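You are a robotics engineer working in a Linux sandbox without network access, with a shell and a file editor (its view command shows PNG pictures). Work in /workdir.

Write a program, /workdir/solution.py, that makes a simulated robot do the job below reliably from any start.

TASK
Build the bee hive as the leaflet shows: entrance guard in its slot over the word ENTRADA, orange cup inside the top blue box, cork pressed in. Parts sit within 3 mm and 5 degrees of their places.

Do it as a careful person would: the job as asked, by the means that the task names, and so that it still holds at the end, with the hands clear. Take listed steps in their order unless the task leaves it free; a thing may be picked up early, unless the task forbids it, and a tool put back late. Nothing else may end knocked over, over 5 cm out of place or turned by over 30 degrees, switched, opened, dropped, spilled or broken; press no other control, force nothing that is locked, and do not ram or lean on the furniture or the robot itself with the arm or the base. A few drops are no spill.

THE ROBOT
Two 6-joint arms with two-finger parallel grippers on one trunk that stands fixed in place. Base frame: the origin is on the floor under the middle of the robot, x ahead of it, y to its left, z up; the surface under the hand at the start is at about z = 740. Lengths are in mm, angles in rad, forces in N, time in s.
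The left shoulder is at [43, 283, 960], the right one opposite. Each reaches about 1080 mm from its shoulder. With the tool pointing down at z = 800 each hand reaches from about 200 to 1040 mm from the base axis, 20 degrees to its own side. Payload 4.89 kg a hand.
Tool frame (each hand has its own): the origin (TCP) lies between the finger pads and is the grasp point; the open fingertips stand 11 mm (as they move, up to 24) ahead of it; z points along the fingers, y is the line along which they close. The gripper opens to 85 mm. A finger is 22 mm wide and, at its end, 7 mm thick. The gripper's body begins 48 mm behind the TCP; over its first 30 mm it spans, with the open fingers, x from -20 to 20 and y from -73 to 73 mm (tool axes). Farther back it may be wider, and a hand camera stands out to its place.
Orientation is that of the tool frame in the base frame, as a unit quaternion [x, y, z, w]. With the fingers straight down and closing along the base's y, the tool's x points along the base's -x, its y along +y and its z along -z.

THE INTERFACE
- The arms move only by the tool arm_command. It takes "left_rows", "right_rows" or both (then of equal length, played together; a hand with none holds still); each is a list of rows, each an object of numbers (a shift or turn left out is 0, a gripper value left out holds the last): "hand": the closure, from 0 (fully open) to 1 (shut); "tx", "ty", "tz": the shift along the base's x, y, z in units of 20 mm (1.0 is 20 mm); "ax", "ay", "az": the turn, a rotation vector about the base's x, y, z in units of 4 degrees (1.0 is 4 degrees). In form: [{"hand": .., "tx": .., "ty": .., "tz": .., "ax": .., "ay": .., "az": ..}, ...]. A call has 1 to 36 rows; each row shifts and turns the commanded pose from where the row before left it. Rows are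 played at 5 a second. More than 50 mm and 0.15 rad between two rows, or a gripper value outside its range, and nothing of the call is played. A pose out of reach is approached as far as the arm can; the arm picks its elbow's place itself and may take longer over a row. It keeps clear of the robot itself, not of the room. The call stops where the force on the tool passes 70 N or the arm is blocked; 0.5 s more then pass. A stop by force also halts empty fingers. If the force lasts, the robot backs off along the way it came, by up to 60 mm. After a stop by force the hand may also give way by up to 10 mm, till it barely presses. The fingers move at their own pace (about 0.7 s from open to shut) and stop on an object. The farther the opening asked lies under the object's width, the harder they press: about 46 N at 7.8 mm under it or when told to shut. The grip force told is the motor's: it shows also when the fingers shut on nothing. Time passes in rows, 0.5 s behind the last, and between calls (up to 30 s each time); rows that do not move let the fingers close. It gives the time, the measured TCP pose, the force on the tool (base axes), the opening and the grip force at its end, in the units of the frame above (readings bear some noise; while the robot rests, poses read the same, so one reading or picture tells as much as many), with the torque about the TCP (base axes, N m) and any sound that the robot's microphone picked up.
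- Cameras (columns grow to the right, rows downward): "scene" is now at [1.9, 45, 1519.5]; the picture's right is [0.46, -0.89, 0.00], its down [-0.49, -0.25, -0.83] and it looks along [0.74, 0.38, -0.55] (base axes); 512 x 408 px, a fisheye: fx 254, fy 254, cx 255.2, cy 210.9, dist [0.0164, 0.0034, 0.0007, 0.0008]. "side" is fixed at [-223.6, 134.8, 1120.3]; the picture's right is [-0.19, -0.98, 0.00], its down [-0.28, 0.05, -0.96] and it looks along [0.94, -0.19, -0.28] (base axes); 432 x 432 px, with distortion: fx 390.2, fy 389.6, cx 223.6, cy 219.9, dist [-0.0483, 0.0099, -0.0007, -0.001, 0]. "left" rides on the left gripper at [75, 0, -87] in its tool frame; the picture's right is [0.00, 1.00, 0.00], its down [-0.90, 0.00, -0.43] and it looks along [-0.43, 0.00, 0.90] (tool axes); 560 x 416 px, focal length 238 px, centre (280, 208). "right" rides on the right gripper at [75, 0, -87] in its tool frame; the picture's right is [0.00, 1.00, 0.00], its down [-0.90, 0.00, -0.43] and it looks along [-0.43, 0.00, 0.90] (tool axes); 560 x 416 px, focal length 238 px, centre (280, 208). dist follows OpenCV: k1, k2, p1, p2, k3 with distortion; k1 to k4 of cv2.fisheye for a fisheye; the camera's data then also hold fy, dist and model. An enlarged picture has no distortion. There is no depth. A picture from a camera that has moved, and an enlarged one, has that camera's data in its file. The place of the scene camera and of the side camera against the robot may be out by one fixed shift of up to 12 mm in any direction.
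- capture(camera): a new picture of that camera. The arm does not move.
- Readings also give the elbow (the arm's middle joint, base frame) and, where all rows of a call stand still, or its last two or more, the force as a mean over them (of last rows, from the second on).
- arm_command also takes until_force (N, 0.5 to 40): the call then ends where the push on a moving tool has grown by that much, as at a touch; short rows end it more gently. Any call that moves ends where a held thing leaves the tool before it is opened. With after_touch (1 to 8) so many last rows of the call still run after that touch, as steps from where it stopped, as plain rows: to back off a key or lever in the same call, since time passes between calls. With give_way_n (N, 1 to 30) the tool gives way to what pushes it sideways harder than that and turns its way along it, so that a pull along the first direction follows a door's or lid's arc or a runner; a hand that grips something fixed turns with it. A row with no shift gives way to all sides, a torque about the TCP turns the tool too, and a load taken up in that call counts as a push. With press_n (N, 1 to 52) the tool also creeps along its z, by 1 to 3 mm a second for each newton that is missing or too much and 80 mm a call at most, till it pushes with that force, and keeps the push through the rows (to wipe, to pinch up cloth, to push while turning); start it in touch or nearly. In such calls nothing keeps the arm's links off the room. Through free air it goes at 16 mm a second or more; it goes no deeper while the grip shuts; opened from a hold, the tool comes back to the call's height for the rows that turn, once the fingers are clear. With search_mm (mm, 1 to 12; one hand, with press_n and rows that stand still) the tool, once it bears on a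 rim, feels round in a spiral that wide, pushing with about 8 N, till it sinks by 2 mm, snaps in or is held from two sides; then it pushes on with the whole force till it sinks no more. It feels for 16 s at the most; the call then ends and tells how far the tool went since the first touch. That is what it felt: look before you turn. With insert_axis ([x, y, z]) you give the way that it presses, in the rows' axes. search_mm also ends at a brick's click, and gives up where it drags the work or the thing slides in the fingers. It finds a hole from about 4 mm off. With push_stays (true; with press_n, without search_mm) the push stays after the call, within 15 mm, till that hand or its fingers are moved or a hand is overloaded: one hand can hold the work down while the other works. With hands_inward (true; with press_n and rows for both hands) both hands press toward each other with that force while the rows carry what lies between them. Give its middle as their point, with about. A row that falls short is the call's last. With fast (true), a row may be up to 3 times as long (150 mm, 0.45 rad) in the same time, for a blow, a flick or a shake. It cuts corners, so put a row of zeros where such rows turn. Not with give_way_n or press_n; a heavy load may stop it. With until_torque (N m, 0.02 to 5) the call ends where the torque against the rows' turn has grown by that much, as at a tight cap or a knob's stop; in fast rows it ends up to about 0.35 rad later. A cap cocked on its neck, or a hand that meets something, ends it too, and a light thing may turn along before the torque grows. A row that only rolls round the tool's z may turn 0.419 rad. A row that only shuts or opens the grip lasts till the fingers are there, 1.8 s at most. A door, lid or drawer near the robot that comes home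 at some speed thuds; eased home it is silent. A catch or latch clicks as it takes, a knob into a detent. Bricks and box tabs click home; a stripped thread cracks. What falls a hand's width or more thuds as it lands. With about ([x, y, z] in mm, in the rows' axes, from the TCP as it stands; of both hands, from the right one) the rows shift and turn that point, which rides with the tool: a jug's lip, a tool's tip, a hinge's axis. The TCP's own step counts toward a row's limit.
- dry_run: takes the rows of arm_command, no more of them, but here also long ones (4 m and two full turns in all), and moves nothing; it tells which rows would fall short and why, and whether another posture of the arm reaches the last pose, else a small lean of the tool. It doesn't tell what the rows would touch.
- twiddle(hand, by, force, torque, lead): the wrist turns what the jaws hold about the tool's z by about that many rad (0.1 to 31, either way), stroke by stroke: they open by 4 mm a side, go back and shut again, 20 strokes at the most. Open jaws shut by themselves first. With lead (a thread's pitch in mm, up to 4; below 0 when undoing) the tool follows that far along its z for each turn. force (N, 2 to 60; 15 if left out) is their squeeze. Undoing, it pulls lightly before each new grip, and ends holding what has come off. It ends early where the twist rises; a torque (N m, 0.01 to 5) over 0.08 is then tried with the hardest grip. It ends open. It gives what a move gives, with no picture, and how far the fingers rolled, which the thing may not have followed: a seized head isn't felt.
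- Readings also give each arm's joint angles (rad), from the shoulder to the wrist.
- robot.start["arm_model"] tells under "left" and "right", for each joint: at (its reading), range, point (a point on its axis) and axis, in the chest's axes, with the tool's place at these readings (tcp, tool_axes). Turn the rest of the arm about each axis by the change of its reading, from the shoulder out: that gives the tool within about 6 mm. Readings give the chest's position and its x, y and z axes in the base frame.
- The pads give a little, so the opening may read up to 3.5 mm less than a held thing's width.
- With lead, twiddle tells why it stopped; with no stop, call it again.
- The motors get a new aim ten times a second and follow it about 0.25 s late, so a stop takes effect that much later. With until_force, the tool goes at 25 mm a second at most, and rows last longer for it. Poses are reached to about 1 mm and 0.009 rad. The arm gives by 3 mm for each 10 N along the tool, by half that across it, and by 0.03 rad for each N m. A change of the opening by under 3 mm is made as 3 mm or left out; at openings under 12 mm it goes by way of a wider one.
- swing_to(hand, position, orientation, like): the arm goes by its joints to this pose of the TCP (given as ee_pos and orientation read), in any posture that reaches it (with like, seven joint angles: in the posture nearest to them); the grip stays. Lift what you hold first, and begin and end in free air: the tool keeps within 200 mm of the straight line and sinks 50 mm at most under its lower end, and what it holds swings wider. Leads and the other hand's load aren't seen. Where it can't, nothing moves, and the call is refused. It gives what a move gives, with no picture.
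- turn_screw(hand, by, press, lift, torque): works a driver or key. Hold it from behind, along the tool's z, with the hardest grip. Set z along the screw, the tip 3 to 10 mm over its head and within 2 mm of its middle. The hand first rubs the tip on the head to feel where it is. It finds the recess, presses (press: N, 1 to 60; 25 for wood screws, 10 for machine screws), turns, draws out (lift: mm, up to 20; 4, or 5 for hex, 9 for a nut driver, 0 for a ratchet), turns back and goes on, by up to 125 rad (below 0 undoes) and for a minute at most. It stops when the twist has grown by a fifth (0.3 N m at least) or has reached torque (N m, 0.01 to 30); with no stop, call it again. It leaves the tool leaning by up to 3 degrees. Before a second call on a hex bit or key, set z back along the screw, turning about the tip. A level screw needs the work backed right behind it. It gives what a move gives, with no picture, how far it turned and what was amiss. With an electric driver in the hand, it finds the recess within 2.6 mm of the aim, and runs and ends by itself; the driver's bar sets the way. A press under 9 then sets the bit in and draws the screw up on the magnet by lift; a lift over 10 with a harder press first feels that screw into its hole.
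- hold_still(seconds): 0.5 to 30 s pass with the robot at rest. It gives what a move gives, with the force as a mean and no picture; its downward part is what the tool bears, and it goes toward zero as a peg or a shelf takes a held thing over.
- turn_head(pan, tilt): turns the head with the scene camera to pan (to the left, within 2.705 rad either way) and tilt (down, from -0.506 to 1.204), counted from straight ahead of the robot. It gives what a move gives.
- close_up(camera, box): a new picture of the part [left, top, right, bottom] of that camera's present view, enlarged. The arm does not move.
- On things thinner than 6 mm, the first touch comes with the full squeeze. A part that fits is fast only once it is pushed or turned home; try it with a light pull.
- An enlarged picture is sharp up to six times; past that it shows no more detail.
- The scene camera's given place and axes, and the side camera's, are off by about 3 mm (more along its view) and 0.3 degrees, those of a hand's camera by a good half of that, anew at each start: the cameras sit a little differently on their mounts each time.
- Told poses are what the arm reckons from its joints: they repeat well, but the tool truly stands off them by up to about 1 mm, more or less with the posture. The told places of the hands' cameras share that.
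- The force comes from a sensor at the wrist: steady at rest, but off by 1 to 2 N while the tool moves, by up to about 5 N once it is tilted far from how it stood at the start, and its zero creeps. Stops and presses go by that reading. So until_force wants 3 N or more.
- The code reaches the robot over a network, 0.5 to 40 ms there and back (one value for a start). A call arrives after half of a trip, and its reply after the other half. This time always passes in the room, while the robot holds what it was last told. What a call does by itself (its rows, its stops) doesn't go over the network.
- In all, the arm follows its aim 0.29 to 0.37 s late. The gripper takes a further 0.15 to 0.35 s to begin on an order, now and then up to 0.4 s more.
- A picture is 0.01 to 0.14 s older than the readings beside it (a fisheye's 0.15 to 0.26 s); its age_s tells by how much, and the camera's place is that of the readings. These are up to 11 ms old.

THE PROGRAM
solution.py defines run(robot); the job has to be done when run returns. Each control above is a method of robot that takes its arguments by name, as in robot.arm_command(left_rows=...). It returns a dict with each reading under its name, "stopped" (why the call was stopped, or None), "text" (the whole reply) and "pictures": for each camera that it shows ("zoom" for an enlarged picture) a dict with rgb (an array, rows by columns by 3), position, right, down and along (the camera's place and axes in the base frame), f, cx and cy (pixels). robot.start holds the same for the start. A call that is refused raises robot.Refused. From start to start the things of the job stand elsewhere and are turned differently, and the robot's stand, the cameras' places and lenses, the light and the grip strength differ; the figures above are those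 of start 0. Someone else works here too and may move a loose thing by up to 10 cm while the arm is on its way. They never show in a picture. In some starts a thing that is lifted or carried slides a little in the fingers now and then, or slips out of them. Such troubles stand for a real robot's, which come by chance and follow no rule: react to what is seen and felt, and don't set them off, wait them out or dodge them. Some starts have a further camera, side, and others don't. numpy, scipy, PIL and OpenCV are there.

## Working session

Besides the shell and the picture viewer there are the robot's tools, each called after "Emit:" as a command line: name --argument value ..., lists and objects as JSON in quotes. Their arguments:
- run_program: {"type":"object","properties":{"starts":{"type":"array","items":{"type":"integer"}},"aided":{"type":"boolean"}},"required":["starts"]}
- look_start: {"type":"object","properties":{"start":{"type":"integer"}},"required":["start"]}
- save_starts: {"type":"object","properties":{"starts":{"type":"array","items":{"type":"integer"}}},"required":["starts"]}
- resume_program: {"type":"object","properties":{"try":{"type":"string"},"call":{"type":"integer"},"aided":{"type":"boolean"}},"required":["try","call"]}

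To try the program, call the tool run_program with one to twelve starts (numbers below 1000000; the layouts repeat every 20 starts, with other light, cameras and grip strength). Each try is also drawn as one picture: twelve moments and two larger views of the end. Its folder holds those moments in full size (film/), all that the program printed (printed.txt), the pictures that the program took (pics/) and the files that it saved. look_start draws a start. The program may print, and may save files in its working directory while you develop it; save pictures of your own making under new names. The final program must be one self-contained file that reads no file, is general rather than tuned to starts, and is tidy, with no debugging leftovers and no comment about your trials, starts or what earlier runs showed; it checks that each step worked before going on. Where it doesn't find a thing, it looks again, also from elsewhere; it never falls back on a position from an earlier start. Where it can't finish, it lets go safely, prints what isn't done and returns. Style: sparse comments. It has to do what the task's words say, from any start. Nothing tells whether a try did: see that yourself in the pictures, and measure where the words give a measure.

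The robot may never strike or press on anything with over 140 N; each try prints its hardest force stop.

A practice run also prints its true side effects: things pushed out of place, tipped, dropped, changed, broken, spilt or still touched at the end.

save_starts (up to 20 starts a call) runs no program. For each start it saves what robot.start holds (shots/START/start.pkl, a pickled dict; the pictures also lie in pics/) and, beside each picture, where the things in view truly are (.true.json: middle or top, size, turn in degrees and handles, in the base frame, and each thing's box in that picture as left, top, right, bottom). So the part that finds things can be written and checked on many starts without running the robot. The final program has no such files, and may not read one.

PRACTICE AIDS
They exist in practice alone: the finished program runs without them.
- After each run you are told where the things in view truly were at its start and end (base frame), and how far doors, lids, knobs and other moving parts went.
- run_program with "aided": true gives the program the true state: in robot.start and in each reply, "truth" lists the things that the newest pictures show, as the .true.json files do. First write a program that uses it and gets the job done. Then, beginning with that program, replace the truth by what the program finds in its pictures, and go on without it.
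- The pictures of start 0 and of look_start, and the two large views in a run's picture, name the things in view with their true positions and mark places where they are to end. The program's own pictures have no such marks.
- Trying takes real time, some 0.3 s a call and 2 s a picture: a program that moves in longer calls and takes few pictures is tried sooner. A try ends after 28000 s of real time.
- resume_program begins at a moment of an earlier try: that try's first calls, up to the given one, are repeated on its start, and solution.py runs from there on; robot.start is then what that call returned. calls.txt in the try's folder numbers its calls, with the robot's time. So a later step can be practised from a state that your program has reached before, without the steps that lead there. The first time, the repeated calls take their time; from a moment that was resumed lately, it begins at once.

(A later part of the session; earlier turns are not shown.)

```bash
cd /workdir && cat src/00_head.py src/10_shapes.py
```

```text
"""Builds the bee hive of the leaflet.

Parts are located by fitting edge models to camera pictures. A small planner picks a
hand, a grasp and a path that keep clear of everything seen. Every part is measured
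again in the hand before it is set down, and once more in its place afterwards.
"""
import itertools
import math

import cv2
import numpy as np
from scipy.optimize import least_squares
from scipy.spatial.transform import Rotation

X, Y, Z = np.eye(3)
HANDS = ("left", "right")


# ---------------------------------------------------------------- rigid motions

def frame(position=(0, 0, 0), rotation=None):
    pose = np.eye(4)
    pose[:3, 3] = position
    if rotation is not None:
        pose[:3, :3] = rotation
    return pose


def spin(vector):
    return cv2.Rodrigues(np.asarray(vector, float))[0]


def turn(axis, degrees):
    return frame(rotation=spin(axis * math.radians(degrees)))


def turn_vector(rotation):
    return Rotation.from_matrix(rotation).as_rotvec()


def inverse(pose):
    return frame(-pose[:3, :3].T @ pose[:3, 3], pose[:3, :3].T)


def carry(pose, points):
    return np.asarray(points, float) @ pose[:3, :3].T + pose[:3, 3]


def shifted(pose, shift):
    return frame(pose[:3, 3] + shift, pose[:3, :3])


def unit(vector):
    return vector / np.maximum(np.linalg.norm(vector, axis=-1, keepdims=True), 1e-9)


def heading(vector):
    return math.degrees(math.atan2(vector[1], vector[0]))


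def angle_between(a, b):
    return math.degrees(math.acos(np.clip(unit(a) @ unit(b), -1, 1)))


def difference(a, b):
    """Distance in mm and angle in degrees between two poses."""
    cosine = (np.trace(a[:3, :3].T @ b[:3, :3]) - 1) / 2
    return float(np.linalg.norm(a[:3, 3] - b[:3, 3])), math.degrees(math.acos(np.clip(cosine, -1, 1)))


def between(a, b, share):
    rotation = spin(turn_vector(b[:3, :3] @ a[:3, :3].T) * share) @ a[:3, :3]
    return frame(a[:3, 3] + share * (b[:3, 3] - a[:3, 3]), rotation)


# ---------------------------------------------------------------- part models
# A part's frame lies at the middle of its underside, z up, its front towards -y.

OUTER, INNER, SPIGOT = 62.0, 45.0, 7.0
LEVEL = np.eye(4)


class Shape:
    """Edges to see a thing by, solids to hide and to collide, and its ways of resting."""

    def __init__(self, name, spacing, height):
        self.name, self.spacing, self.height = name, spacing, height
        self.points, self.tangents, self.tags = np.zeros((0, 3)), np.zeros((0, 3)), np.zeros(0, "U6")
        self.solids, self.skin = [], np.zeros((0, 3))
        self.rests = [LEVEL]
        self.twins = [LEVEL]
        self.lookalikes = [LEVEL]
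        self.round = False

    def add(self, points, tangents, tag):
        self.points = np.vstack([self.points, points])
        self.tangents = np.vstack([self.tangents, np.broadcast_to(tangents, np.shape(points))])
        self.tags = np.append(self.tags, [tag] * len(points))

    def line(self, a, b, tag="edge", spacing=None):
        a, b = np.array(a, float), np.array(b, float)
        count = max(1, round(np.linalg.norm(b - a) / (spacing or self.spacing)) - 1)
        self.add(np.linspace(a, b, count + 2)[1:-1], unit(b - a), tag)

    def loop(self, corners, tag="edge", spacing=None):
        for a, b in zip(corners, corners[1:] + corners[:1]):
            self.line(a, b, tag, spacing)

    def rectangle(self, xs, ys, z, tag="edge"):
        self.loop([(xs[0], ys[0], z), (xs[1], ys[0], z), (xs[1], ys[1], z), (xs[0], ys[1], z)], tag)

    def posts(self, xs, ys, zs, tag="edge"):
        for x, y in itertools.product(xs, ys):
            self.line((x, y, zs[0]), (x, y, zs[1]), tag)

    def ring(self, radius, z, tag="edge", axes=LEVEL, count=32):
        a = np.arange(count) * 2 * np.pi / count
        self.add(carry(axes, np.c_[radius * np.cos(a), radius * np.sin(a), np.full(count, z)]),
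                 np.c_[-np.sin(a), np.cos(a), np.zeros(count)] @ axes[:3, :3].T, tag)

    def block(self, xs, ys, zs, axes=LEVEL):
        ends = np.array([xs, ys, zs], float)
        self.solids.append((axes @ frame(ends.mean(1)), np.abs(ends[:, 1] - ends[:, 0]) / 2, False))

    def drum(self, radius, zs, axes=LEVEL):
        half = np.array([radius, radius, (zs[1] - zs[0]) / 2])
        self.solids.append((axes @ frame(Z * sum(zs) / 2), half, True))

    def paint(self, xs, ys, zs, axes=LEVEL):
        self.skin = np.vstack([self.skin, carry(axes, list(itertools.product(xs, ys, zs)))])

    def paint_round(self, radius, zs, count=12):
        for a in np.arange(count) * 2 * np.pi / count:
            self.paint([radius * math.cos(a)], [radius * math.sin(a)], zs)

    @property
    def middle(self):
        return Z * self.height / 2

    @property
    def radius(self):
        return float(np.linalg.norm(self.points - self.middle, axis=1).max())

    def outline(self, eye):
        """Edge points, their tangents and tags, with the sides of round solids as seen from eye."""
        points, tangents = [self.points], [self.tangents]
        for axes, half, is_round in self.solids:
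            if is_round:
                e = carry(inverse(axes), eye)
                spread = math.acos(min(1, half[0] / max(math.hypot(e[0], e[1]), 1e-6)))
                for a in math.atan2(e[1], e[0]) + np.array([-spread, spread]):
                    foot = np.array([half[0] * math.cos(a), half[0] * math.sin(a), 0])
                    points.append(carry(axes, foot + np.outer(np.linspace(-0.7, 0.7, 5), half[2] * Z)))
                    tangents.append(np.tile(axes[:3, 2], (5, 1)))
        points = np.vstack(points)
        return points, np.vstack(tangents), np.append(self.tags, ["edge"] * (len(points) - len(self.tags)))


def add_walls(shape, foot):
    top, outer, inner = shape.height, (-OUTER, OUTER), (-INNER, INNER)
    shape.rectangle(outer, outer, top)
    shape.rectangle(inner, inner, top)
    shape.posts(outer, outer, (foot, top))
    for side in (-1, 1):
        shape.block(outer, (side * INNER, side * OUTER), (foot, top))
        shape.block((side * INNER, side * OUTER), outer, (foot, top))
    for quarter in range(4):
        shape.paint(np.linspace(-53, 35, 6), [53.5], [top], turn(Z, 90 * quarter))


def base_shape():
    shape = Shape("base", 8, 31)
    add_walls(shape, 22)
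    shape.rectangle((-44.8, 44.8), (-44.8, 44.8), 22)
    shape.loop([(-61.6, -62, 22), (-61.6, -96.8, 22), (61.6, -96.8, 22), (61.6, -62, 22)])
    shape.rectangle((-61.8, 61.8), (-97, 61.8), 0, "weak")
    shape.posts((-61.8, 61.8), (-97,), (0, 22))
    shape.block((-61.6, 61.6), (-96.8, 61.6), (0, 22))
    shape.paint(np.linspace(-52, 52, 5), [-70], [22])
    shape.paint([-52, 52], [-88], [22])
    shape.lookalikes = [turn(Z, 90 * k) for k in range(4)]
    return shape


def box_shape(name, height, floor, hole):
    shape = Shape(name, 8, height)
    add_walls(shape, SPIGOT)
    shape.rectangle((-OUTER, OUTER), (-OUTER, OUTER), SPIGOT, "weak")
    shape.rectangle((-44.6, 44.6), (-44.6, 44.6), floor, "weak")
    shape.ring(hole, floor, count=20)
    shape.block((-44, 44), (-44, 44), (0, floor))
    for x, y in itertools.product((-1, 1), (-1, 1)):
        shape.line((x * INNER, y * INNER, height), (x * OUTER, y * INNER, height), "seam", 3)
    shape.twins = [LEVEL, turn(Z, 180)]
    shape.lookalikes = [LEVEL, turn(Z, 90)]
    return shape


def yellow_shape():
    shape = box_shape("yellow box", 52, 9, 32)
    wall, back, front, top = -OUTER, -OUTER - 5.2, -OUTER - 8, 37
    for k in (-1, 1):
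        shape.loop([(k * 25, wall, top), (k * 25, front, top), (k * 14, front, top), (k * 14, back, top),
                    (k * 21, back, top), (k * 21, wall, top)], "rail", 2.5)
        shape.line((k * 25, front, 9), (k * 25, front, top), "rail", 4)
        shape.line((k * 14, front, 12), (k * 14, front, top), "rail", 4)
        shape.block((k * 25, k * 21), (front, wall), (9, top))
        shape.block((k * 25, k * 14), (front, back), (9, top))
    shape.line((-25, front, 9), (25, front, 9), "rail", 5)
    shape.ring(4.9, 0, "rail", frame((0, wall, 29)) @ turn(X, 90), 8)
    shape.block((-25, 25), (front, wall), (9, 12))
    shape.twins = [LEVEL]
    shape.lookalikes = [turn(Z, 90 * k) for k in range(4)]
    return shape


def blue_shape():
    shape = box_shape("blue box", 42, 12, 19)
    for k in (-1, 1):
        shape.rectangle((k * 28, k * 36), (-28, 28), 12)
    return shape


def lid_shape():
    shape = Shape("lid", 8, 40)
    plate = (-63.7, 63.7)
    shape.rectangle(plate, plate, 23)
    shape.rectangle(plate, plate, SPIGOT, "weak")
    shape.block(plate, plate, (SPIGOT, 23))
    shape.block((-44, 44), (-44, 44), (0, SPIGOT))
    shape.ring(8, 23, "hole", count=28)
    for k in (-1, 1):
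        shape.rectangle((k * 36.2, k * 53.4), (-53.3, 53.3), 39.7, "weak")
        shape.rectangle((k * 36, k * 53.7), (-53.7, 53.7), 23, "weak")
        shape.block((k * 36.2, k * 53.4), (-53.3, 53.3), (23, 39.7))
        shape.paint([k * 45], np.linspace(-44, 44, 5), [39.7])
        shape.paint([k * 20], np.linspace(-50, 50, 5), [23])
    shape.twins = [LEVEL, turn(Z, 180)]
    return shape


def round_rests(shape, radius):
    shape.round = True
    shape.rests = [LEVEL, frame(Z * radius) @ turn(X, 90) @ frame(-shape.middle),
                   frame(Z * shape.height) @ turn(X, 180)]
    shape.twins = [turn(Z, 15 * k) for k in range(24)]


def cup_shape():
    shape = Shape("cup", 3, 26)
    shape.ring(18, 26)
    shape.ring(14.9, 26)
    shape.ring(18, 0.3, "weak")
    shape.drum(18, (0.3, 26))
    shape.paint_round(16.5, [26])
    shape.paint_round(18, [7, 19])
    shape.paint_round(10, [0.3], 6)
    round_rests(shape, 18)
    return shape


def cork_shape():
    shape = Shape("cork", 3, 28)
    shape.ring(12, 26.4)
    shape.ring(12, 8.6)
    shape.ring(7.7, 0, count=20)
    shape.drum(12, (8.6, 26.4))
    shape.drum(7.7, (0, 8.6))
    shape.paint_round(7, [26.4], 8)
    shape.paint_round(12, [17], 10)
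    shape.paint_round(4, [0], 4)
    round_rests(shape, 12)
    return shape


def resting(shape, rotation):
    """The pose in which a shape, so turned, lies on z = 0 with its middle over the origin."""
    pose = rotation @ frame(-shape.middle)
    return shifted(pose, -Z * carry(pose, shape.points)[:, 2].min())


def guard_shape():
    shape = Shape("guard", 3, 44)
    for y in (-2, 2):
        shape.loop([(-20, y, 44), (20, y, 44), (20, y, 2.4), (17.6, y, 0), (-17.6, y, 0), (-20, y, 2.4)])
        shape.paint([-14, -5, 5, 14], [y], [6, 17, 28, 38])
    for k in (-1, 1):
        for y in (-2, 2):
            shape.line((k * 20, y, 2.4), (k * 17.6, y, 0), spacing=0.9)
        shape.line((k * 20, -2, 44), (k * 20, 2, 44), spacing=1.3)
    shape.paint([-14, -5, 5, 14], [0], [44])
    shape.block((-20, 20), (-2, 2), (2.4, 44))
    shape.block((-17.6, 17.6), (-2, 2), (0, 44))
    spout = frame((0, -2, 18)) @ turn(X, 90)
    shape.ring(5.5, 16, axes=spout, count=16)
    shape.drum(5.5, (0, 16), spout)
    # It leans on its spout and one edge of the plate, or lies on its back.
    tilts = [turn(X, 38), turn(X, -90), turn(X, 128), turn(X, 42.2) @ turn(Y, 90), turn(X, 42.2) @ turn(Y, -90)]
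    shape.rests = [resting(shape, tilt) for tilt in tilts]
    return shape


def block_shape():
    shape = Shape("parts block", 7, 17)
    shape.rectangle((-35, 35), (-55, 55), 17)
    shape.rectangle((-35, 35), (-55, 55), 0, "weak")
    shape.rectangle((-21, 21), (26, 30), 17)
    shape.ring(8.6, 17, axes=frame((0, -28, 0)), count=12)
    shape.block((-35, 35), (-55, 55), (0, 17))
    shape.paint([-25, 0, 25], [-46, -8, 12, 44], [17])
    shape.lookalikes = [LEVEL, turn(Z, 180)]
    return shape


def leaflet_shape():
    shape = Shape("leaflet", 16, 265)
    board = frame((0, -96, 0)) @ turn(X, -27.5)
    shape.loop([tuple(carry(board, c)) for c in ((-210, 0, 0), (210, 0, 0), (210, 0, 297), (-210, 0, 297))])
    shape.block((-210, 210), (0, 3), (0, 297), board)
    shape.block((-210, 210), (-93, 96), (0, 1.5))
    return shape


BASE, YELLOW, BLUE, LID = base_shape(), yellow_shape(), blue_shape(), lid_shape()
GREEN = box_shape("green box", 52, 9, 24)
CUP, CORK, GUARD = cup_shape(), cork_shape(), guard_shape()
BLOCK, LEAFLET = block_shape(), leaflet_shape()
POST = Shape("unknown thing", 1, 170)
POST.drum(26, (0, 170))


class Solids:
    """The solids of several placed shapes, for tests of sight and of distance."""

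    def __init__(self, placed):
        rows = [(pose @ axes, half, is_round) for shape, pose in placed for axes, half, is_round in shape.solids]
        self.centre = np.array([row[0][:3, 3] for row in rows]).reshape(-1, 3)
        self.axes = np.array([row[0][:3, :3] for row in rows]).reshape(-1, 3, 3)
        self.half = np.array([row[1] for row in rows]).reshape(-1, 3)
        self.is_round = np.array([row[2] for row in rows], bool)

    def hide(self, points, eye, grow=-0.15):
        start = (points - self.centre[:, None]) @ self.axes
        ray = (eye - points) @ self.axes
        ray[np.abs(ray) < 1e-9] = 1e-9
        half = self.half[:, None] + grow
        a, b = (-half - start) / ray, (half - start) / ray
        near, far = np.minimum(a, b).max(2), np.maximum(a, b).min(2)
        if self.is_round.any():
            p, d = start[self.is_round, :, :2], ray[self.is_round, :, :2]
            dd, pd = (d * d).sum(2), (p * d).sum(2)
            chord = np.sqrt(np.maximum(pd * pd - dd * ((p * p).sum(2) - half[self.is_round, :, 0] ** 2), 0))
            near[self.is_round] = np.maximum(near[self.is_round], (-pd - chord) / dd)
            far[self.is_round] = np.minimum(far[self.is_round], (-pd + chord) / dd)
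        return ((near < far) & (far > 0) & (near < 1)).any(0)

    def gaps(self, spheres, limit=60.0):
        """How far each sphere (x, y, z, radius) is from the nearest solid, up to limit."""
        points, radii = spheres[:, :3], spheres[:, 3]
        reach = np.linalg.norm(self.half, axis=1)[:, None] + radii + limit
        squared = (self.centre ** 2).sum(1)[:, None] + (points ** 2).sum(1) - 2 * self.centre @ points.T
        solid, sphere = np.nonzero(squared < reach ** 2)
        local = np.einsum("ni,nij->nj", points[sphere] - self.centre[solid], self.axes[solid])
        out = np.abs(local) - self.half[solid]
        is_round = self.is_round[solid]
        out[is_round, 0] = np.hypot(local[is_round, 0], local[is_round, 1]) - self.half[solid[is_round], 0]
        out[is_round, 1] = -1e3
        distance = np.linalg.norm(np.maximum(out, 0), axis=1) + np.minimum(out.max(1), 0)
        gaps = np.full(len(spheres), limit)
        np.minimum.at(gaps, sphere, distance - radii[sphere])
        return gaps


def balls(points, radius):
    points = np.reshape(np.array(list(points), float), (-1, 3))
    return np.c_[points, np.full(len(points), float(radius))]


def moved(pose, spheres):
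    return np.c_[carry(pose, spheres[:, :3]), spheres[:, 3]]
```

```bash
cd /workdir && cat src/20_vision.py src/40_arm.py
```

```text
# ---------------------------------------------------------------- vision

# Colours against the table's: log red/green and log green/blue, their spread, and
# the span of log brightness.
TINTS = {
    BASE: ((-0.03, 0.11), 0.06, (0.0, 9)),
    YELLOW: ((-0.03, 0.70), 0.17, (-9, 9)),
    GREEN: ((-0.72, 0.0), 0.20, (-9, 9)),
    BLUE: ((-0.60, -0.60), 0.20, (-9, 9)),
    LID: ((0.46, -0.19), 0.14, (-9, 9)),
    CUP: ((0.24, 0.33), 0.13, (-9, 9)),
    CORK: ((-0.02, 0.12), 0.05, (-0.7, 9)),
    GUARD: ((-0.23, -0.22), 0.09, (-0.2, 9)),
    BLOCK: ((0.0, -0.07), 0.08, (-9, -0.25)),
    LEAFLET: ((-0.23, -0.22), 0.10, (0.0, 9)),
}


def log_colours(rgb):
    level = np.log(cv2.GaussianBlur(rgb.astype(np.float32), (0, 0), 0.9) + 6)
    return np.dstack([level[..., 0] - level[..., 1], level[..., 1] - level[..., 2], level[..., 1]])


def table_colour(rgb):
    """The commonest brown of a picture."""
    colours = log_colours(rgb).reshape(-1, 3)
    counts, a, b = np.histogram2d(*colours[colours[:, 2] > 3.8, :2].T, [42, 55], [[0.16, 0.58], [0.15, 0.70]])
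    i, j = np.unravel_index(cv2.GaussianBlur(counts, (0, 0), 2).argmax(), counts.shape)
    return np.array([a[i], b[j]]) + 0.005


def sample(image, pixels):
    pixels = np.asarray(pixels, np.float32)
    return cv2.remap(image, pixels[..., 0], pixels[..., 1], cv2.INTER_LINEAR, borderMode=cv2.BORDER_REPLICATE)


def camera_pose(picture):
    axes = Rotation.from_matrix(np.c_[picture["right"], picture["down"], picture["along"]])
    return frame(picture["position"], axes.as_matrix())


class View:
    """One picture with its camera; spheres are the robot's own pieces that may be in the way."""

    def __init__(self, picture, brown, correction=LEVEL, spheres=np.zeros((0, 4))):
        self.pose = camera_pose(picture) @ correction
        self.f, self.centre = picture["f"], np.array([picture["cx"], picture["cy"]]) - 0.5
        self.spheres, self.brown = spheres, brown
        self.size = 2 * self.centre + 1
        if "rgb" in picture:
            self.size = np.array(picture["rgb"].shape[1::-1])
            self.image = cv2.GaussianBlur(picture["rgb"].astype(np.float32), (0, 0), 0.7)
            self.colours = log_colours(picture["rgb"]) - np.float32([*brown, 0])
            table = np.linalg.norm(self.colours[..., :2], axis=2) < 0.04
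            self.colours[..., 2] -= np.median(self.colours[table, 2]) if table.mean() > 0.02 else 4.7

    @property
    def eye(self):
        return self.pose[:3, 3]

    def project(self, points):
        local = (np.asarray(points, float) - self.eye) @ self.pose[:3, :3]
        return self.f * local[..., :2] / np.maximum(local[..., 2:], 1.0) + self.centre

    def scale(self, point):
        """Pixels to the mm at a point."""
        return self.f / max((point - self.eye) @ self.pose[:3, 2], 1.0)

    def in_frame(self, points, border=3):
        pixels = self.project(points)
        return (pixels > border).all(-1) & (pixels < self.size - 1 - border).all(-1)

    def shows(self, points, others):
        """Which points lie in the picture, not behind other things or the robot."""
        shown = self.in_frame(points) & ~others.hide(points, self.eye, -0.05)
        if len(self.spheres):
            rays, centres = points - self.eye, self.spheres[:, :3] - self.eye
            depth = unit(rays) @ centres.T
            miss = (centres ** 2).sum(1) - depth ** 2
            ahead = (depth > 0) & (depth < np.linalg.norm(rays, axis=1)[:, None])
            shown &= ~(ahead & (miss < (self.spheres[:, 3] + 0.4) ** 2)).any(1)
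        return shown

    def edges(self, shape, pose, others):
        """Model edge points in sight: place, pixel, normal in the picture, tag; and the share in sight."""
        eye = carry(inverse(pose), self.eye)
        points, tangents, tags = shape.outline(eye)
        facing = ~own_solids(shape).hide(points, eye)
        points, tangents, tags = carry(pose, points[facing]), tangents[facing] @ pose[:3, :3].T, tags[facing]
        keep = self.shows(points, others)
        points, pixels = points[keep], self.project(points[keep])
        normals = unit(self.project(points + 0.1 * tangents[keep]) - pixels)[:, ::-1] * [1, -1]
        return points, pixels, normals, tags[keep], float(keep.mean())

    def likeness(self, shape, colours):
        """From 0 to 1: how much colours look like the shape's; shade deepens a paint."""
        tint, spread, (dark, bright) = TINTS[shape]
        tint = np.float32(tint)
        depth = np.clip(colours[..., :2] @ tint / (tint @ tint), 1, 1 if shape in (GUARD, LEAFLET, BLOCK) else 2)
        miss = ((colours[..., :2] - depth[..., None] * tint) ** 2).sum(-1) / (spread * depth) ** 2
        light = np.clip(np.minimum(colours[..., 2] - dark, bright - colours[..., 2]) / 0.15 + 0.5, 0, 1)
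        return np.exp(-miss / 2) * light

    def profiles(self, pixels, normals, reach):
        """Colours across edges at half-pixel steps, averaged along them."""
        steps = np.arange(-reach - 1, reach + 1.01, 0.5)
        across = pixels[:, None] + steps[:, None] * normals[:, None]
        along = (normals[:, ::-1] * [1, -1])[:, None]
        return steps, sum(sample(self.image, across + k * along) for k in (-1.5, -0.5, 0.5, 1.5)) / 4

    def steps_near(self, pixels, normals, reach):
        """Offsets and weights of the strongest colour steps across each edge point."""
        steps, profile = self.profiles(pixels, normals, reach)
        slope = np.linalg.norm(profile[:, 2:] - profile[:, :-2], axis=2)
        a, b, c = slope[:, :-2], slope[:, 1:-1], slope[:, 2:]
        offsets = steps[2:-2] + 0.25 * (a - c) / np.minimum(a - 2 * b + c, -1e-6)
        weights = np.where((b >= a) & (b > c), np.clip((b - 2.0) / 4, 0, 1) * b ** 0.3 / 2, 0)
        best = np.argsort(-weights, axis=1)[:, :4]
        return np.take_along_axis(offsets, best, 1), np.take_along_axis(weights, best, 1)


def own_solids(shape, cache={}):
    if shape not in cache:
        cache[shape] = Solids([(shape, LEVEL)])
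    return cache[shape]


def lit_skin(shape, pose, eye):
    """Points of a shape's surface that face the eye and are not in its own shade."""
    solids = own_solids(shape)
    return shape.skin[~solids.hide(shape.skin, carry(inverse(pose), eye)) & ~solids.hide(shape.skin, 1000 * pose[2, :3], -1.5)]


class Fit:
    """A pose and how well a picture bears it out."""

    def __init__(self, view, shape, pose, others):
        self.shape, self.pose = shape, pose
        _, pixels, normals, tags, self.in_sight = view.edges(shape, pose, others)
        self.edge = self.colour = self.evidence = self.rails = 0.0
        if len(pixels) < 8:
            self.in_sight = 0.0
            return
        tolerance = max(1.0, 0.35 * view.scale(pose[:3, 3]))
        offsets, weights = view.steps_near(pixels, normals, 2 * tolerance + 1)
        support = np.minimum(weights * 1.5, 1) * np.exp(-(offsets / tolerance) ** 4 / 2)
        hit = support.max(1)
        self.rails = float((hit[tags == "rail"] - 0.5).sum())
        seam = tags == "seam"
        if seam.any():
            steps, profile = view.profiles(pixels[seam], normals[seam], 2 + tolerance)
            shade = np.log(profile.sum(2) + 10)
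            dip = np.minimum(shade[:, 0], shade[:, -1]) - shade[:, np.abs(steps) <= tolerance].min(1)
            hit[seam] = np.clip(dip / 0.05, 0, 1)
        crowd = np.exp(-((pixels[:, None] - pixels) ** 2).sum(2) / 4).sum(1)
        weight = np.where(tags == "weak", 0.4, 1.0) / crowd
        self.edge = float(np.average(hit, weights=np.where(seam, 1e-6, weight)))
        self.evidence = float(((hit - 0.5) * weight).sum())
        skin = carry(pose, lit_skin(shape, pose, view.eye))
        skin = skin[view.shows(skin, others)]
        if len(skin):
            self.colour = float(view.likeness(shape, sample(view.colours, view.project(skin)[None])).mean())
        if shape in (GUARD, CORK):
            middle, a = carry(pose, shape.middle), np.arange(24) * np.pi / 12
            halo = middle + 1.25 * shape.radius * np.c_[np.cos(a), np.sin(a)] @ view.pose[:3, :2].T
            self.colour *= 1 - float(view.likeness(shape, sample(view.colours, view.project(halo)[None])).mean())

    @property
    def good(self):
        return self.in_sight > 0.25 and self.edge > 0.55 and self.colour > 0.3

    @property
    def sure(self):
        return self.good and self.edge > 0.7

    @property
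    def merit(self):
        return self.evidence * min(1.0, 0.4 + self.colour) if self.good else self.edge + self.colour - 100


def refine(view, shape, pose, others, slack, reach, axes=np.eye(3)):
    """Pulls a pose onto the picture's edges within reach mm.

    slack is how far it may be off in mm and degrees along and about the three axes.
    """
    prior = np.diag(1 / np.r_[slack[:3], np.radians(slack[3:])] ** 2)
    total = np.zeros(6)
    scale = view.scale(carry(pose, shape.middle))
    finest = max(0.8, 0.25 * scale)
    widths = np.maximum(np.array([0.55, 0.3, 0.12, 0]) * min(reach * scale, 60), finest)
    for width, next_width in zip(widths, [*widths[1:], finest]):
        points, pixels, normals, tags, _ = view.edges(shape, pose, others)
        if len(points) < 8:
            break
        middle = carry(pose, shape.middle)
        offsets, weights = view.steps_near(pixels, normals, 2 * width + 1)
        weights *= np.select([tags == "seam", tags == "weak"], [0, 0.4], 1)[:, None]
        local = (points - view.eye) @ view.pose[:3, :3]
        pull = np.c_[normals, -(normals * local[:, :2]).sum(1) / local[:, 2]] * view.f / local[:, 2:]
        pull = pull @ view.pose[:3, :3].T
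        jacobian = np.c_[pull @ axes, np.cross(points - middle, pull) @ axes]
        step = np.zeros(6)
        for sigma in np.geomspace(width, next_width, 5):
            trust = weights * np.exp(-((offsets - (jacobian @ step)[:, None]) / sigma) ** 2 / 2)
            mass = trust.sum(1) + 1e-9
            weighted = jacobian.T * mass / (mass + 0.25) / (sigma ** 2 + finest ** 2)
            step = np.linalg.solve(weighted @ jacobian + prior,
                                   weighted @ ((trust * offsets).sum(1) / mass) - prior @ total)
        total += step
        pose = frame(middle + axes @ step[:3], spin(axes @ step[3:])) @ frame(-middle) @ pose
    return Fit(view, shape, pose, others)


def flat_slack(rise=0.5):
    return np.array([15, 15, rise, 0.1, 0.1, 15])


def best_reading(view, fit, others):
    """Of the turns of a part that look nearly the same, the one that the picture speaks for."""
    fits = [fit] + [Fit(view, fit.shape, fit.pose @ other, others) for other in fit.shape.lookalikes[1:]]
    return max(fits, key=lambda f: f.merit + 1.5 * (f is fit))


def match_near(view, shape, spot, others, span, rests=None, rise=0.5):
    """Searches all turns and ways of resting within span mm of a spot on a level surface."""
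    cell = np.clip(shape.radius / 32, 1.0, 9.0)
    middle = spot + shape.middle
    zoom = min(1.0, 1 / (cell * view.scale(middle)))
    pitch = max(1, round(1.5 * cell * zoom * view.scale(middle)))
    far = math.ceil(span * view.scale(middle) * zoom / pitch)
    half = int(1.7 * shape.radius * view.scale(middle) * zoom) + far * pitch + 4
    corner = view.project(middle) - half / zoom
    grid = np.dstack(np.meshgrid(*[np.arange(2 * half + 1)] * 2)) / zoom + corner
    blur = max(0.3, 0.45 / zoom)
    chip = sample(cv2.GaussianBlur(view.image, (0, 0), blur), grid)
    tint = sample(cv2.GaussianBlur(view.likeness(shape, view.colours), (0, 0), blur), grid)
    gx, gy = (cv2.Sobel(chip, cv2.CV_32F, *order) / 8 for order in ((1, 0), (0, 1)))
    strength = np.sqrt((gx * gx + gy * gy).sum(2))
    response = []
    for a in np.arange(12) * np.pi / 12:
        across = np.linalg.norm(gx * math.cos(a) + gy * math.sin(a), axis=2)
        across = np.float32((across / (strength + 1e-3)) ** 4 * across / (across + 9))
        response.append(cv2.GaussianBlur(cv2.dilate(across, np.ones((pitch + 1 - pitch % 2,) * 2)), (0, 0), 0.7))
    response = np.array(response)
    shifts = np.array(list(itertools.product(range(-far, far + 1), repeat=2))) * pitch

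    def cells(pixels):
        index = np.clip(np.rint((pixels - corner) * zoom).astype(int)[:, None] + shifts, 0, 2 * half)
        return index[..., 1], index[..., 0]

    found, nothing = [], Solids([])
    for rest in shape.rests if rests is None else rests:
        if shape.round:
            yaws = [0] if abs(rest[2, 2]) > 0.9 else range(0, 360, 15)
        else:
            yaws = np.arange(0, 360 // (len(shape.twins) * len(shape.lookalikes)), 12 if shape is GUARD else 4.5)
        for yaw in np.add.outer(yaws, [0, 90, 180, 270] if shape is BASE else [0]).ravel():
            pose = frame(spot) @ turn(Z, yaw) @ rest
            _, pixels, normals, tags, _ = view.edges(shape, pose, nothing)
            skin = lit_skin(shape, pose, view.eye)
            if len(pixels) < 8 or not len(skin):
                continue
            use = (tags != "seam") & (tags != "rail")
            bins = np.rint(np.arctan2(normals[use, 1], normals[use, 0]) * 12 / np.pi).astype(int) % 12
            score = response[(bins[:, None], *cells(pixels[use]))].mean(0)
            score *= 0.3 + tint[cells(view.project(carry(pose, skin)))].mean(0)
            found.append((score.max(), pose, shifts[score.argmax()] / zoom))
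    fits = []
    for _, pose, shift in sorted(found, key=lambda f: -f[0])[:12 if shape is GUARD else 5]:
        centre = carry(pose, shape.middle)
        ray = view.pose[:3, :3] @ np.r_[(view.project(centre) + shift - view.centre) / view.f, 1]
        pose = shifted(pose, view.eye + ray * (centre - view.eye)[2] / ray[2] - centre)
        reach = max(2.5 * cell, 3 / view.scale(middle))
        fits.append(best_reading(view, refine(view, shape, pose, others, flat_slack(rise), reach), others))
    return max(fits, key=lambda f: f.merit, default=None)


def search(view, shape, others, level, centre, span, rise=0.5, count=1):
    """Looks for a shape on a level surface within span mm of centre; gives the fits, best first."""
    cell = max(3.0, shape.radius / 12)
    offsets = np.arange(-span, span + 1, cell)
    points = np.dstack([*np.meshgrid(centre[0] + offsets, centre[1] + offsets),
                        np.full((len(offsets),) * 2, level + 0.6 * shape.height)])
    tint = sample(view.likeness(shape, view.colours), view.project(points)) * view.in_frame(points, 0)
    busy = np.flatnonzero(tint > 0.05)
    for chunk in np.array_split(busy, len(busy) // 3000 + 1):
        tint.flat[chunk[others.hide(points.reshape(-1, 3)[chunk], view.eye, 5.0)]] = 0
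    sigma = 0.5 * shape.radius / cell
    blob = cv2.GaussianBlur(tint, (0, 0), sigma)
    if shape.radius < 40:
        blob -= 2.3 * cv2.GaussianBlur(tint, (0, 0), 2.5 * sigma)
    window = np.ones((2 * round(1.5 * sigma) + 1,) * 2)
    peaks = np.argwhere((blob >= cv2.dilate(blob, window)) & (blob > (0.012 if shape.radius < 40 else max(0.05, 0.25 * blob.max()))))
    fits = []
    for i, j in sorted(peaks, key=lambda p: -blob[tuple(p)])[:count + 4]:
        spot = np.r_[points[i, j, :2], level]
        fit = match_near(view, shape, spot, others, 0.5 * shape.radius + 8, rise=rise)
        if fit and fit.good and others.gaps(balls(carry(fit.pose, shape.points), 0)).min() > -4:
            fits.append(fit)
    fits.sort(key=lambda f: -f.merit * f.colour)
    return [f for k, f in enumerate(fits)
            if all(np.linalg.norm(f.pose[:3, 3] - g.pose[:3, 3]) > shape.radius for g in fits[:k])]



def find_leaflet(views, near):
    """The stand of the leaflet near a point of the table: white inside its rim and not outside."""
    rim, along = LEAFLET.points[::2], LEAFLET.tangents[::2]
    inward = rim.mean(0) - rim
    inward = unit(inward - along * (inward * along).sum(1, keepdims=True))
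    best = (0.0, near, heading(near) - 90)
    for step, count, turns in ((24, 20, 12), (8, 5, 4), (2.5, 4, 4)):
        _, centre, middle_yaw = best
        offsets = np.arange(-count, count + 1) * step
        spots = centre + np.array(list(itertools.product(offsets, offsets, [0])))
        whites = [cv2.GaussianBlur(v.likeness(LEAFLET, v.colours), (0, 0), 0.4 * step * v.scale(near)) for v in views]
        best = (0.0, centre, middle_yaw)
        for yaw in middle_yaw + np.arange(-turns, turns + 1) * step / 4:
            inside, outside = (carry(turn(Z, yaw), rim + k * (0.7 * step + 2) * inward) + spots[:, None] for k in (1, -1))
            score = sum(((sample(white, v.project(inside)) - sample(white, v.project(outside))) * v.in_frame(outside)).mean(1)
                        for v, white in zip(views, whites))
            best = max(best, (score.max(), spots[score.argmax()], yaw), key=lambda b: b[0])
    return frame(best[1]) @ turn(Z, best[2]) if best[0] > 0.25 else None

# ---------------------------------------------------------------- kinematics

class Arm:
    """Closed-form kinematics of one arm, elbow up, in its own six angles."""

    def __init__(self, start, hand):
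        model = start["arm_model"][hand]
        point, axis = np.array(model["point"]), np.array(model["axis"])
        self.root = point[0] + start["chest position"]
        across = unit(axis[1])
        flat = point - np.outer(point @ across, across)
        self.upper, self.fore = np.linalg.norm(flat[3] - flat[1]), np.linalg.norm(flat[4] - flat[3])
        self.offset = (point[6] - point[0]) @ across
        self.fore_offset = (point[4] - point[0]) @ across
        self.wrist = abs((point[6] - point[5]) @ axis[5])
        self.tool = abs((np.array(model["tcp"]) - point[5]) @ axis[6])
        self.roll_limit = model["range"][6][1] - 0.07

    def solve(self, pose):
        """Angles for a tool pose and the reach to spare in mm (below 0: out of reach)."""
        along = pose[:3, 2]
        centre = pose[:3, 3] - self.tool * along - self.root
        swing = math.atan2(centre[1], centre[0]) - math.asin(self.offset / max(math.hypot(*centre[:2]), 250))
        out = np.array([math.cos(swing), math.sin(swing), 0])
        across = np.array([-out[1], out[0], 0])
        pitch = math.atan2(along @ out, -along[2])
        link = out * math.cos(pitch) + Z * math.sin(pitch)
        r, h = (centre - self.wrist * link) @ out, (centre - self.wrist * link)[2]
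        span = math.hypot(r, h)
        bend = math.acos(np.clip((span ** 2 - self.upper ** 2 - self.fore ** 2) / (2 * self.upper * self.fore), -1, 1))
        rise = math.atan2(h, r) + math.atan2(self.fore * math.sin(bend), self.upper + self.fore * math.cos(bend))
        lean = math.asin(np.clip(along @ across, -1, 1))
        roll = math.atan2(pose[:3, 1] @ link, -pose[:3, 0] @ link)
        spare = min(self.upper + self.fore - span, span - 240, 500 * (self.roll_limit - abs(roll)),
                    500 * (1.15 - abs(lean)), 500 * (1.35 - abs(pitch)))
        return np.array([swing, rise, bend, pitch, lean, roll]), spare

    def place(self, angles):
        """Tool pose, and the arm's links as spheres (x, y, z, radius)."""
        swing, rise, bend, pitch, lean, roll = angles
        out = np.array([math.cos(swing), math.sin(swing), 0])
        across = np.array([-out[1], out[0], 0])

        def ray(angle):
            return out * math.cos(angle) + Z * math.sin(angle)

        elbow = self.root + self.upper * ray(rise) + self.fore_offset * across
        first = elbow + self.fore * ray(rise - bend)
        second = first + (self.offset - self.fore_offset) * across
        link = ray(pitch)
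        along = ray(pitch - math.pi / 2) * math.cos(lean) + across * math.sin(lean)
        x = -link * math.cos(roll) - np.cross(along, link) * math.sin(roll)
        third = second + self.wrist * link
        pose = frame(third + self.tool * along, np.c_[x, np.cross(along, x), along])
        beyond = unit(first - second)
        links = np.vstack([np.linspace(elbow, first, 8), np.linspace(first + 20 * beyond, second, 4),
                           np.linspace(second - 20 * link, third, 4)])
        return pose, balls(links, 48)



DOWN = frame(rotation=np.diag([-1.0, 1.0, -1.0]))
OPEN = 85.0
HOUSING = np.vstack([balls(itertools.product([-10, 10], [-22, -7, 7, 22], [-60]), 12),
                     balls(itertools.product([0], [-18, 0, 18], [-73]), 20),
                     balls(itertools.product([0], [-40, -20, 0, 20, 40], [-92]), 20),
                     balls(itertools.product([0], [0], range(-112, -311, -33)), 40),
                     balls([(-42, 0, -102)], 17)])
CAMERA = np.vstack([balls([(80, 0, -99)], 22), balls([(52, 0, -104)], 16)])


def fingertip(opening):
    """How far the fingertips stand ahead of the TCP."""
    return math.sqrt(57.15 ** 2 - (opening / 2 - 4.9) ** 2) - 32.3


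def pads(opening):
    half, tip = opening / 2, fingertip(opening)
    return np.vstack([balls(itertools.product([-7.8, -2.6, 2.6, 7.8], [-half - 3.5, half + 3.5], [tip - 3.3]), 3.5),
                      balls(itertools.product([-4.5, 4.5], [-half - 7, half + 7], tip - np.array([12, 21, 30])), 7)])


def knuckles(opening):
    half, tip = opening / 2, fingertip(opening)
    outer = np.linspace((0, half + 22, tip - 48), (0, 52 + 0.1 * opening, -64 - 0.3 * opening), 4)
    inner = np.linspace((0, half + 9, tip - 43), (0, 14, -58), 4)
    one = np.vstack([balls(outer + k * 4 * X, 11) for k in (-1, 1)] + [balls(inner + k * 11 * X, 8) for k in (-1, 1)]
                    + [balls([(0, half + 12, tip - 42)], 11)])
    return np.vstack([one, one * [1, -1, 1, 1]])
```

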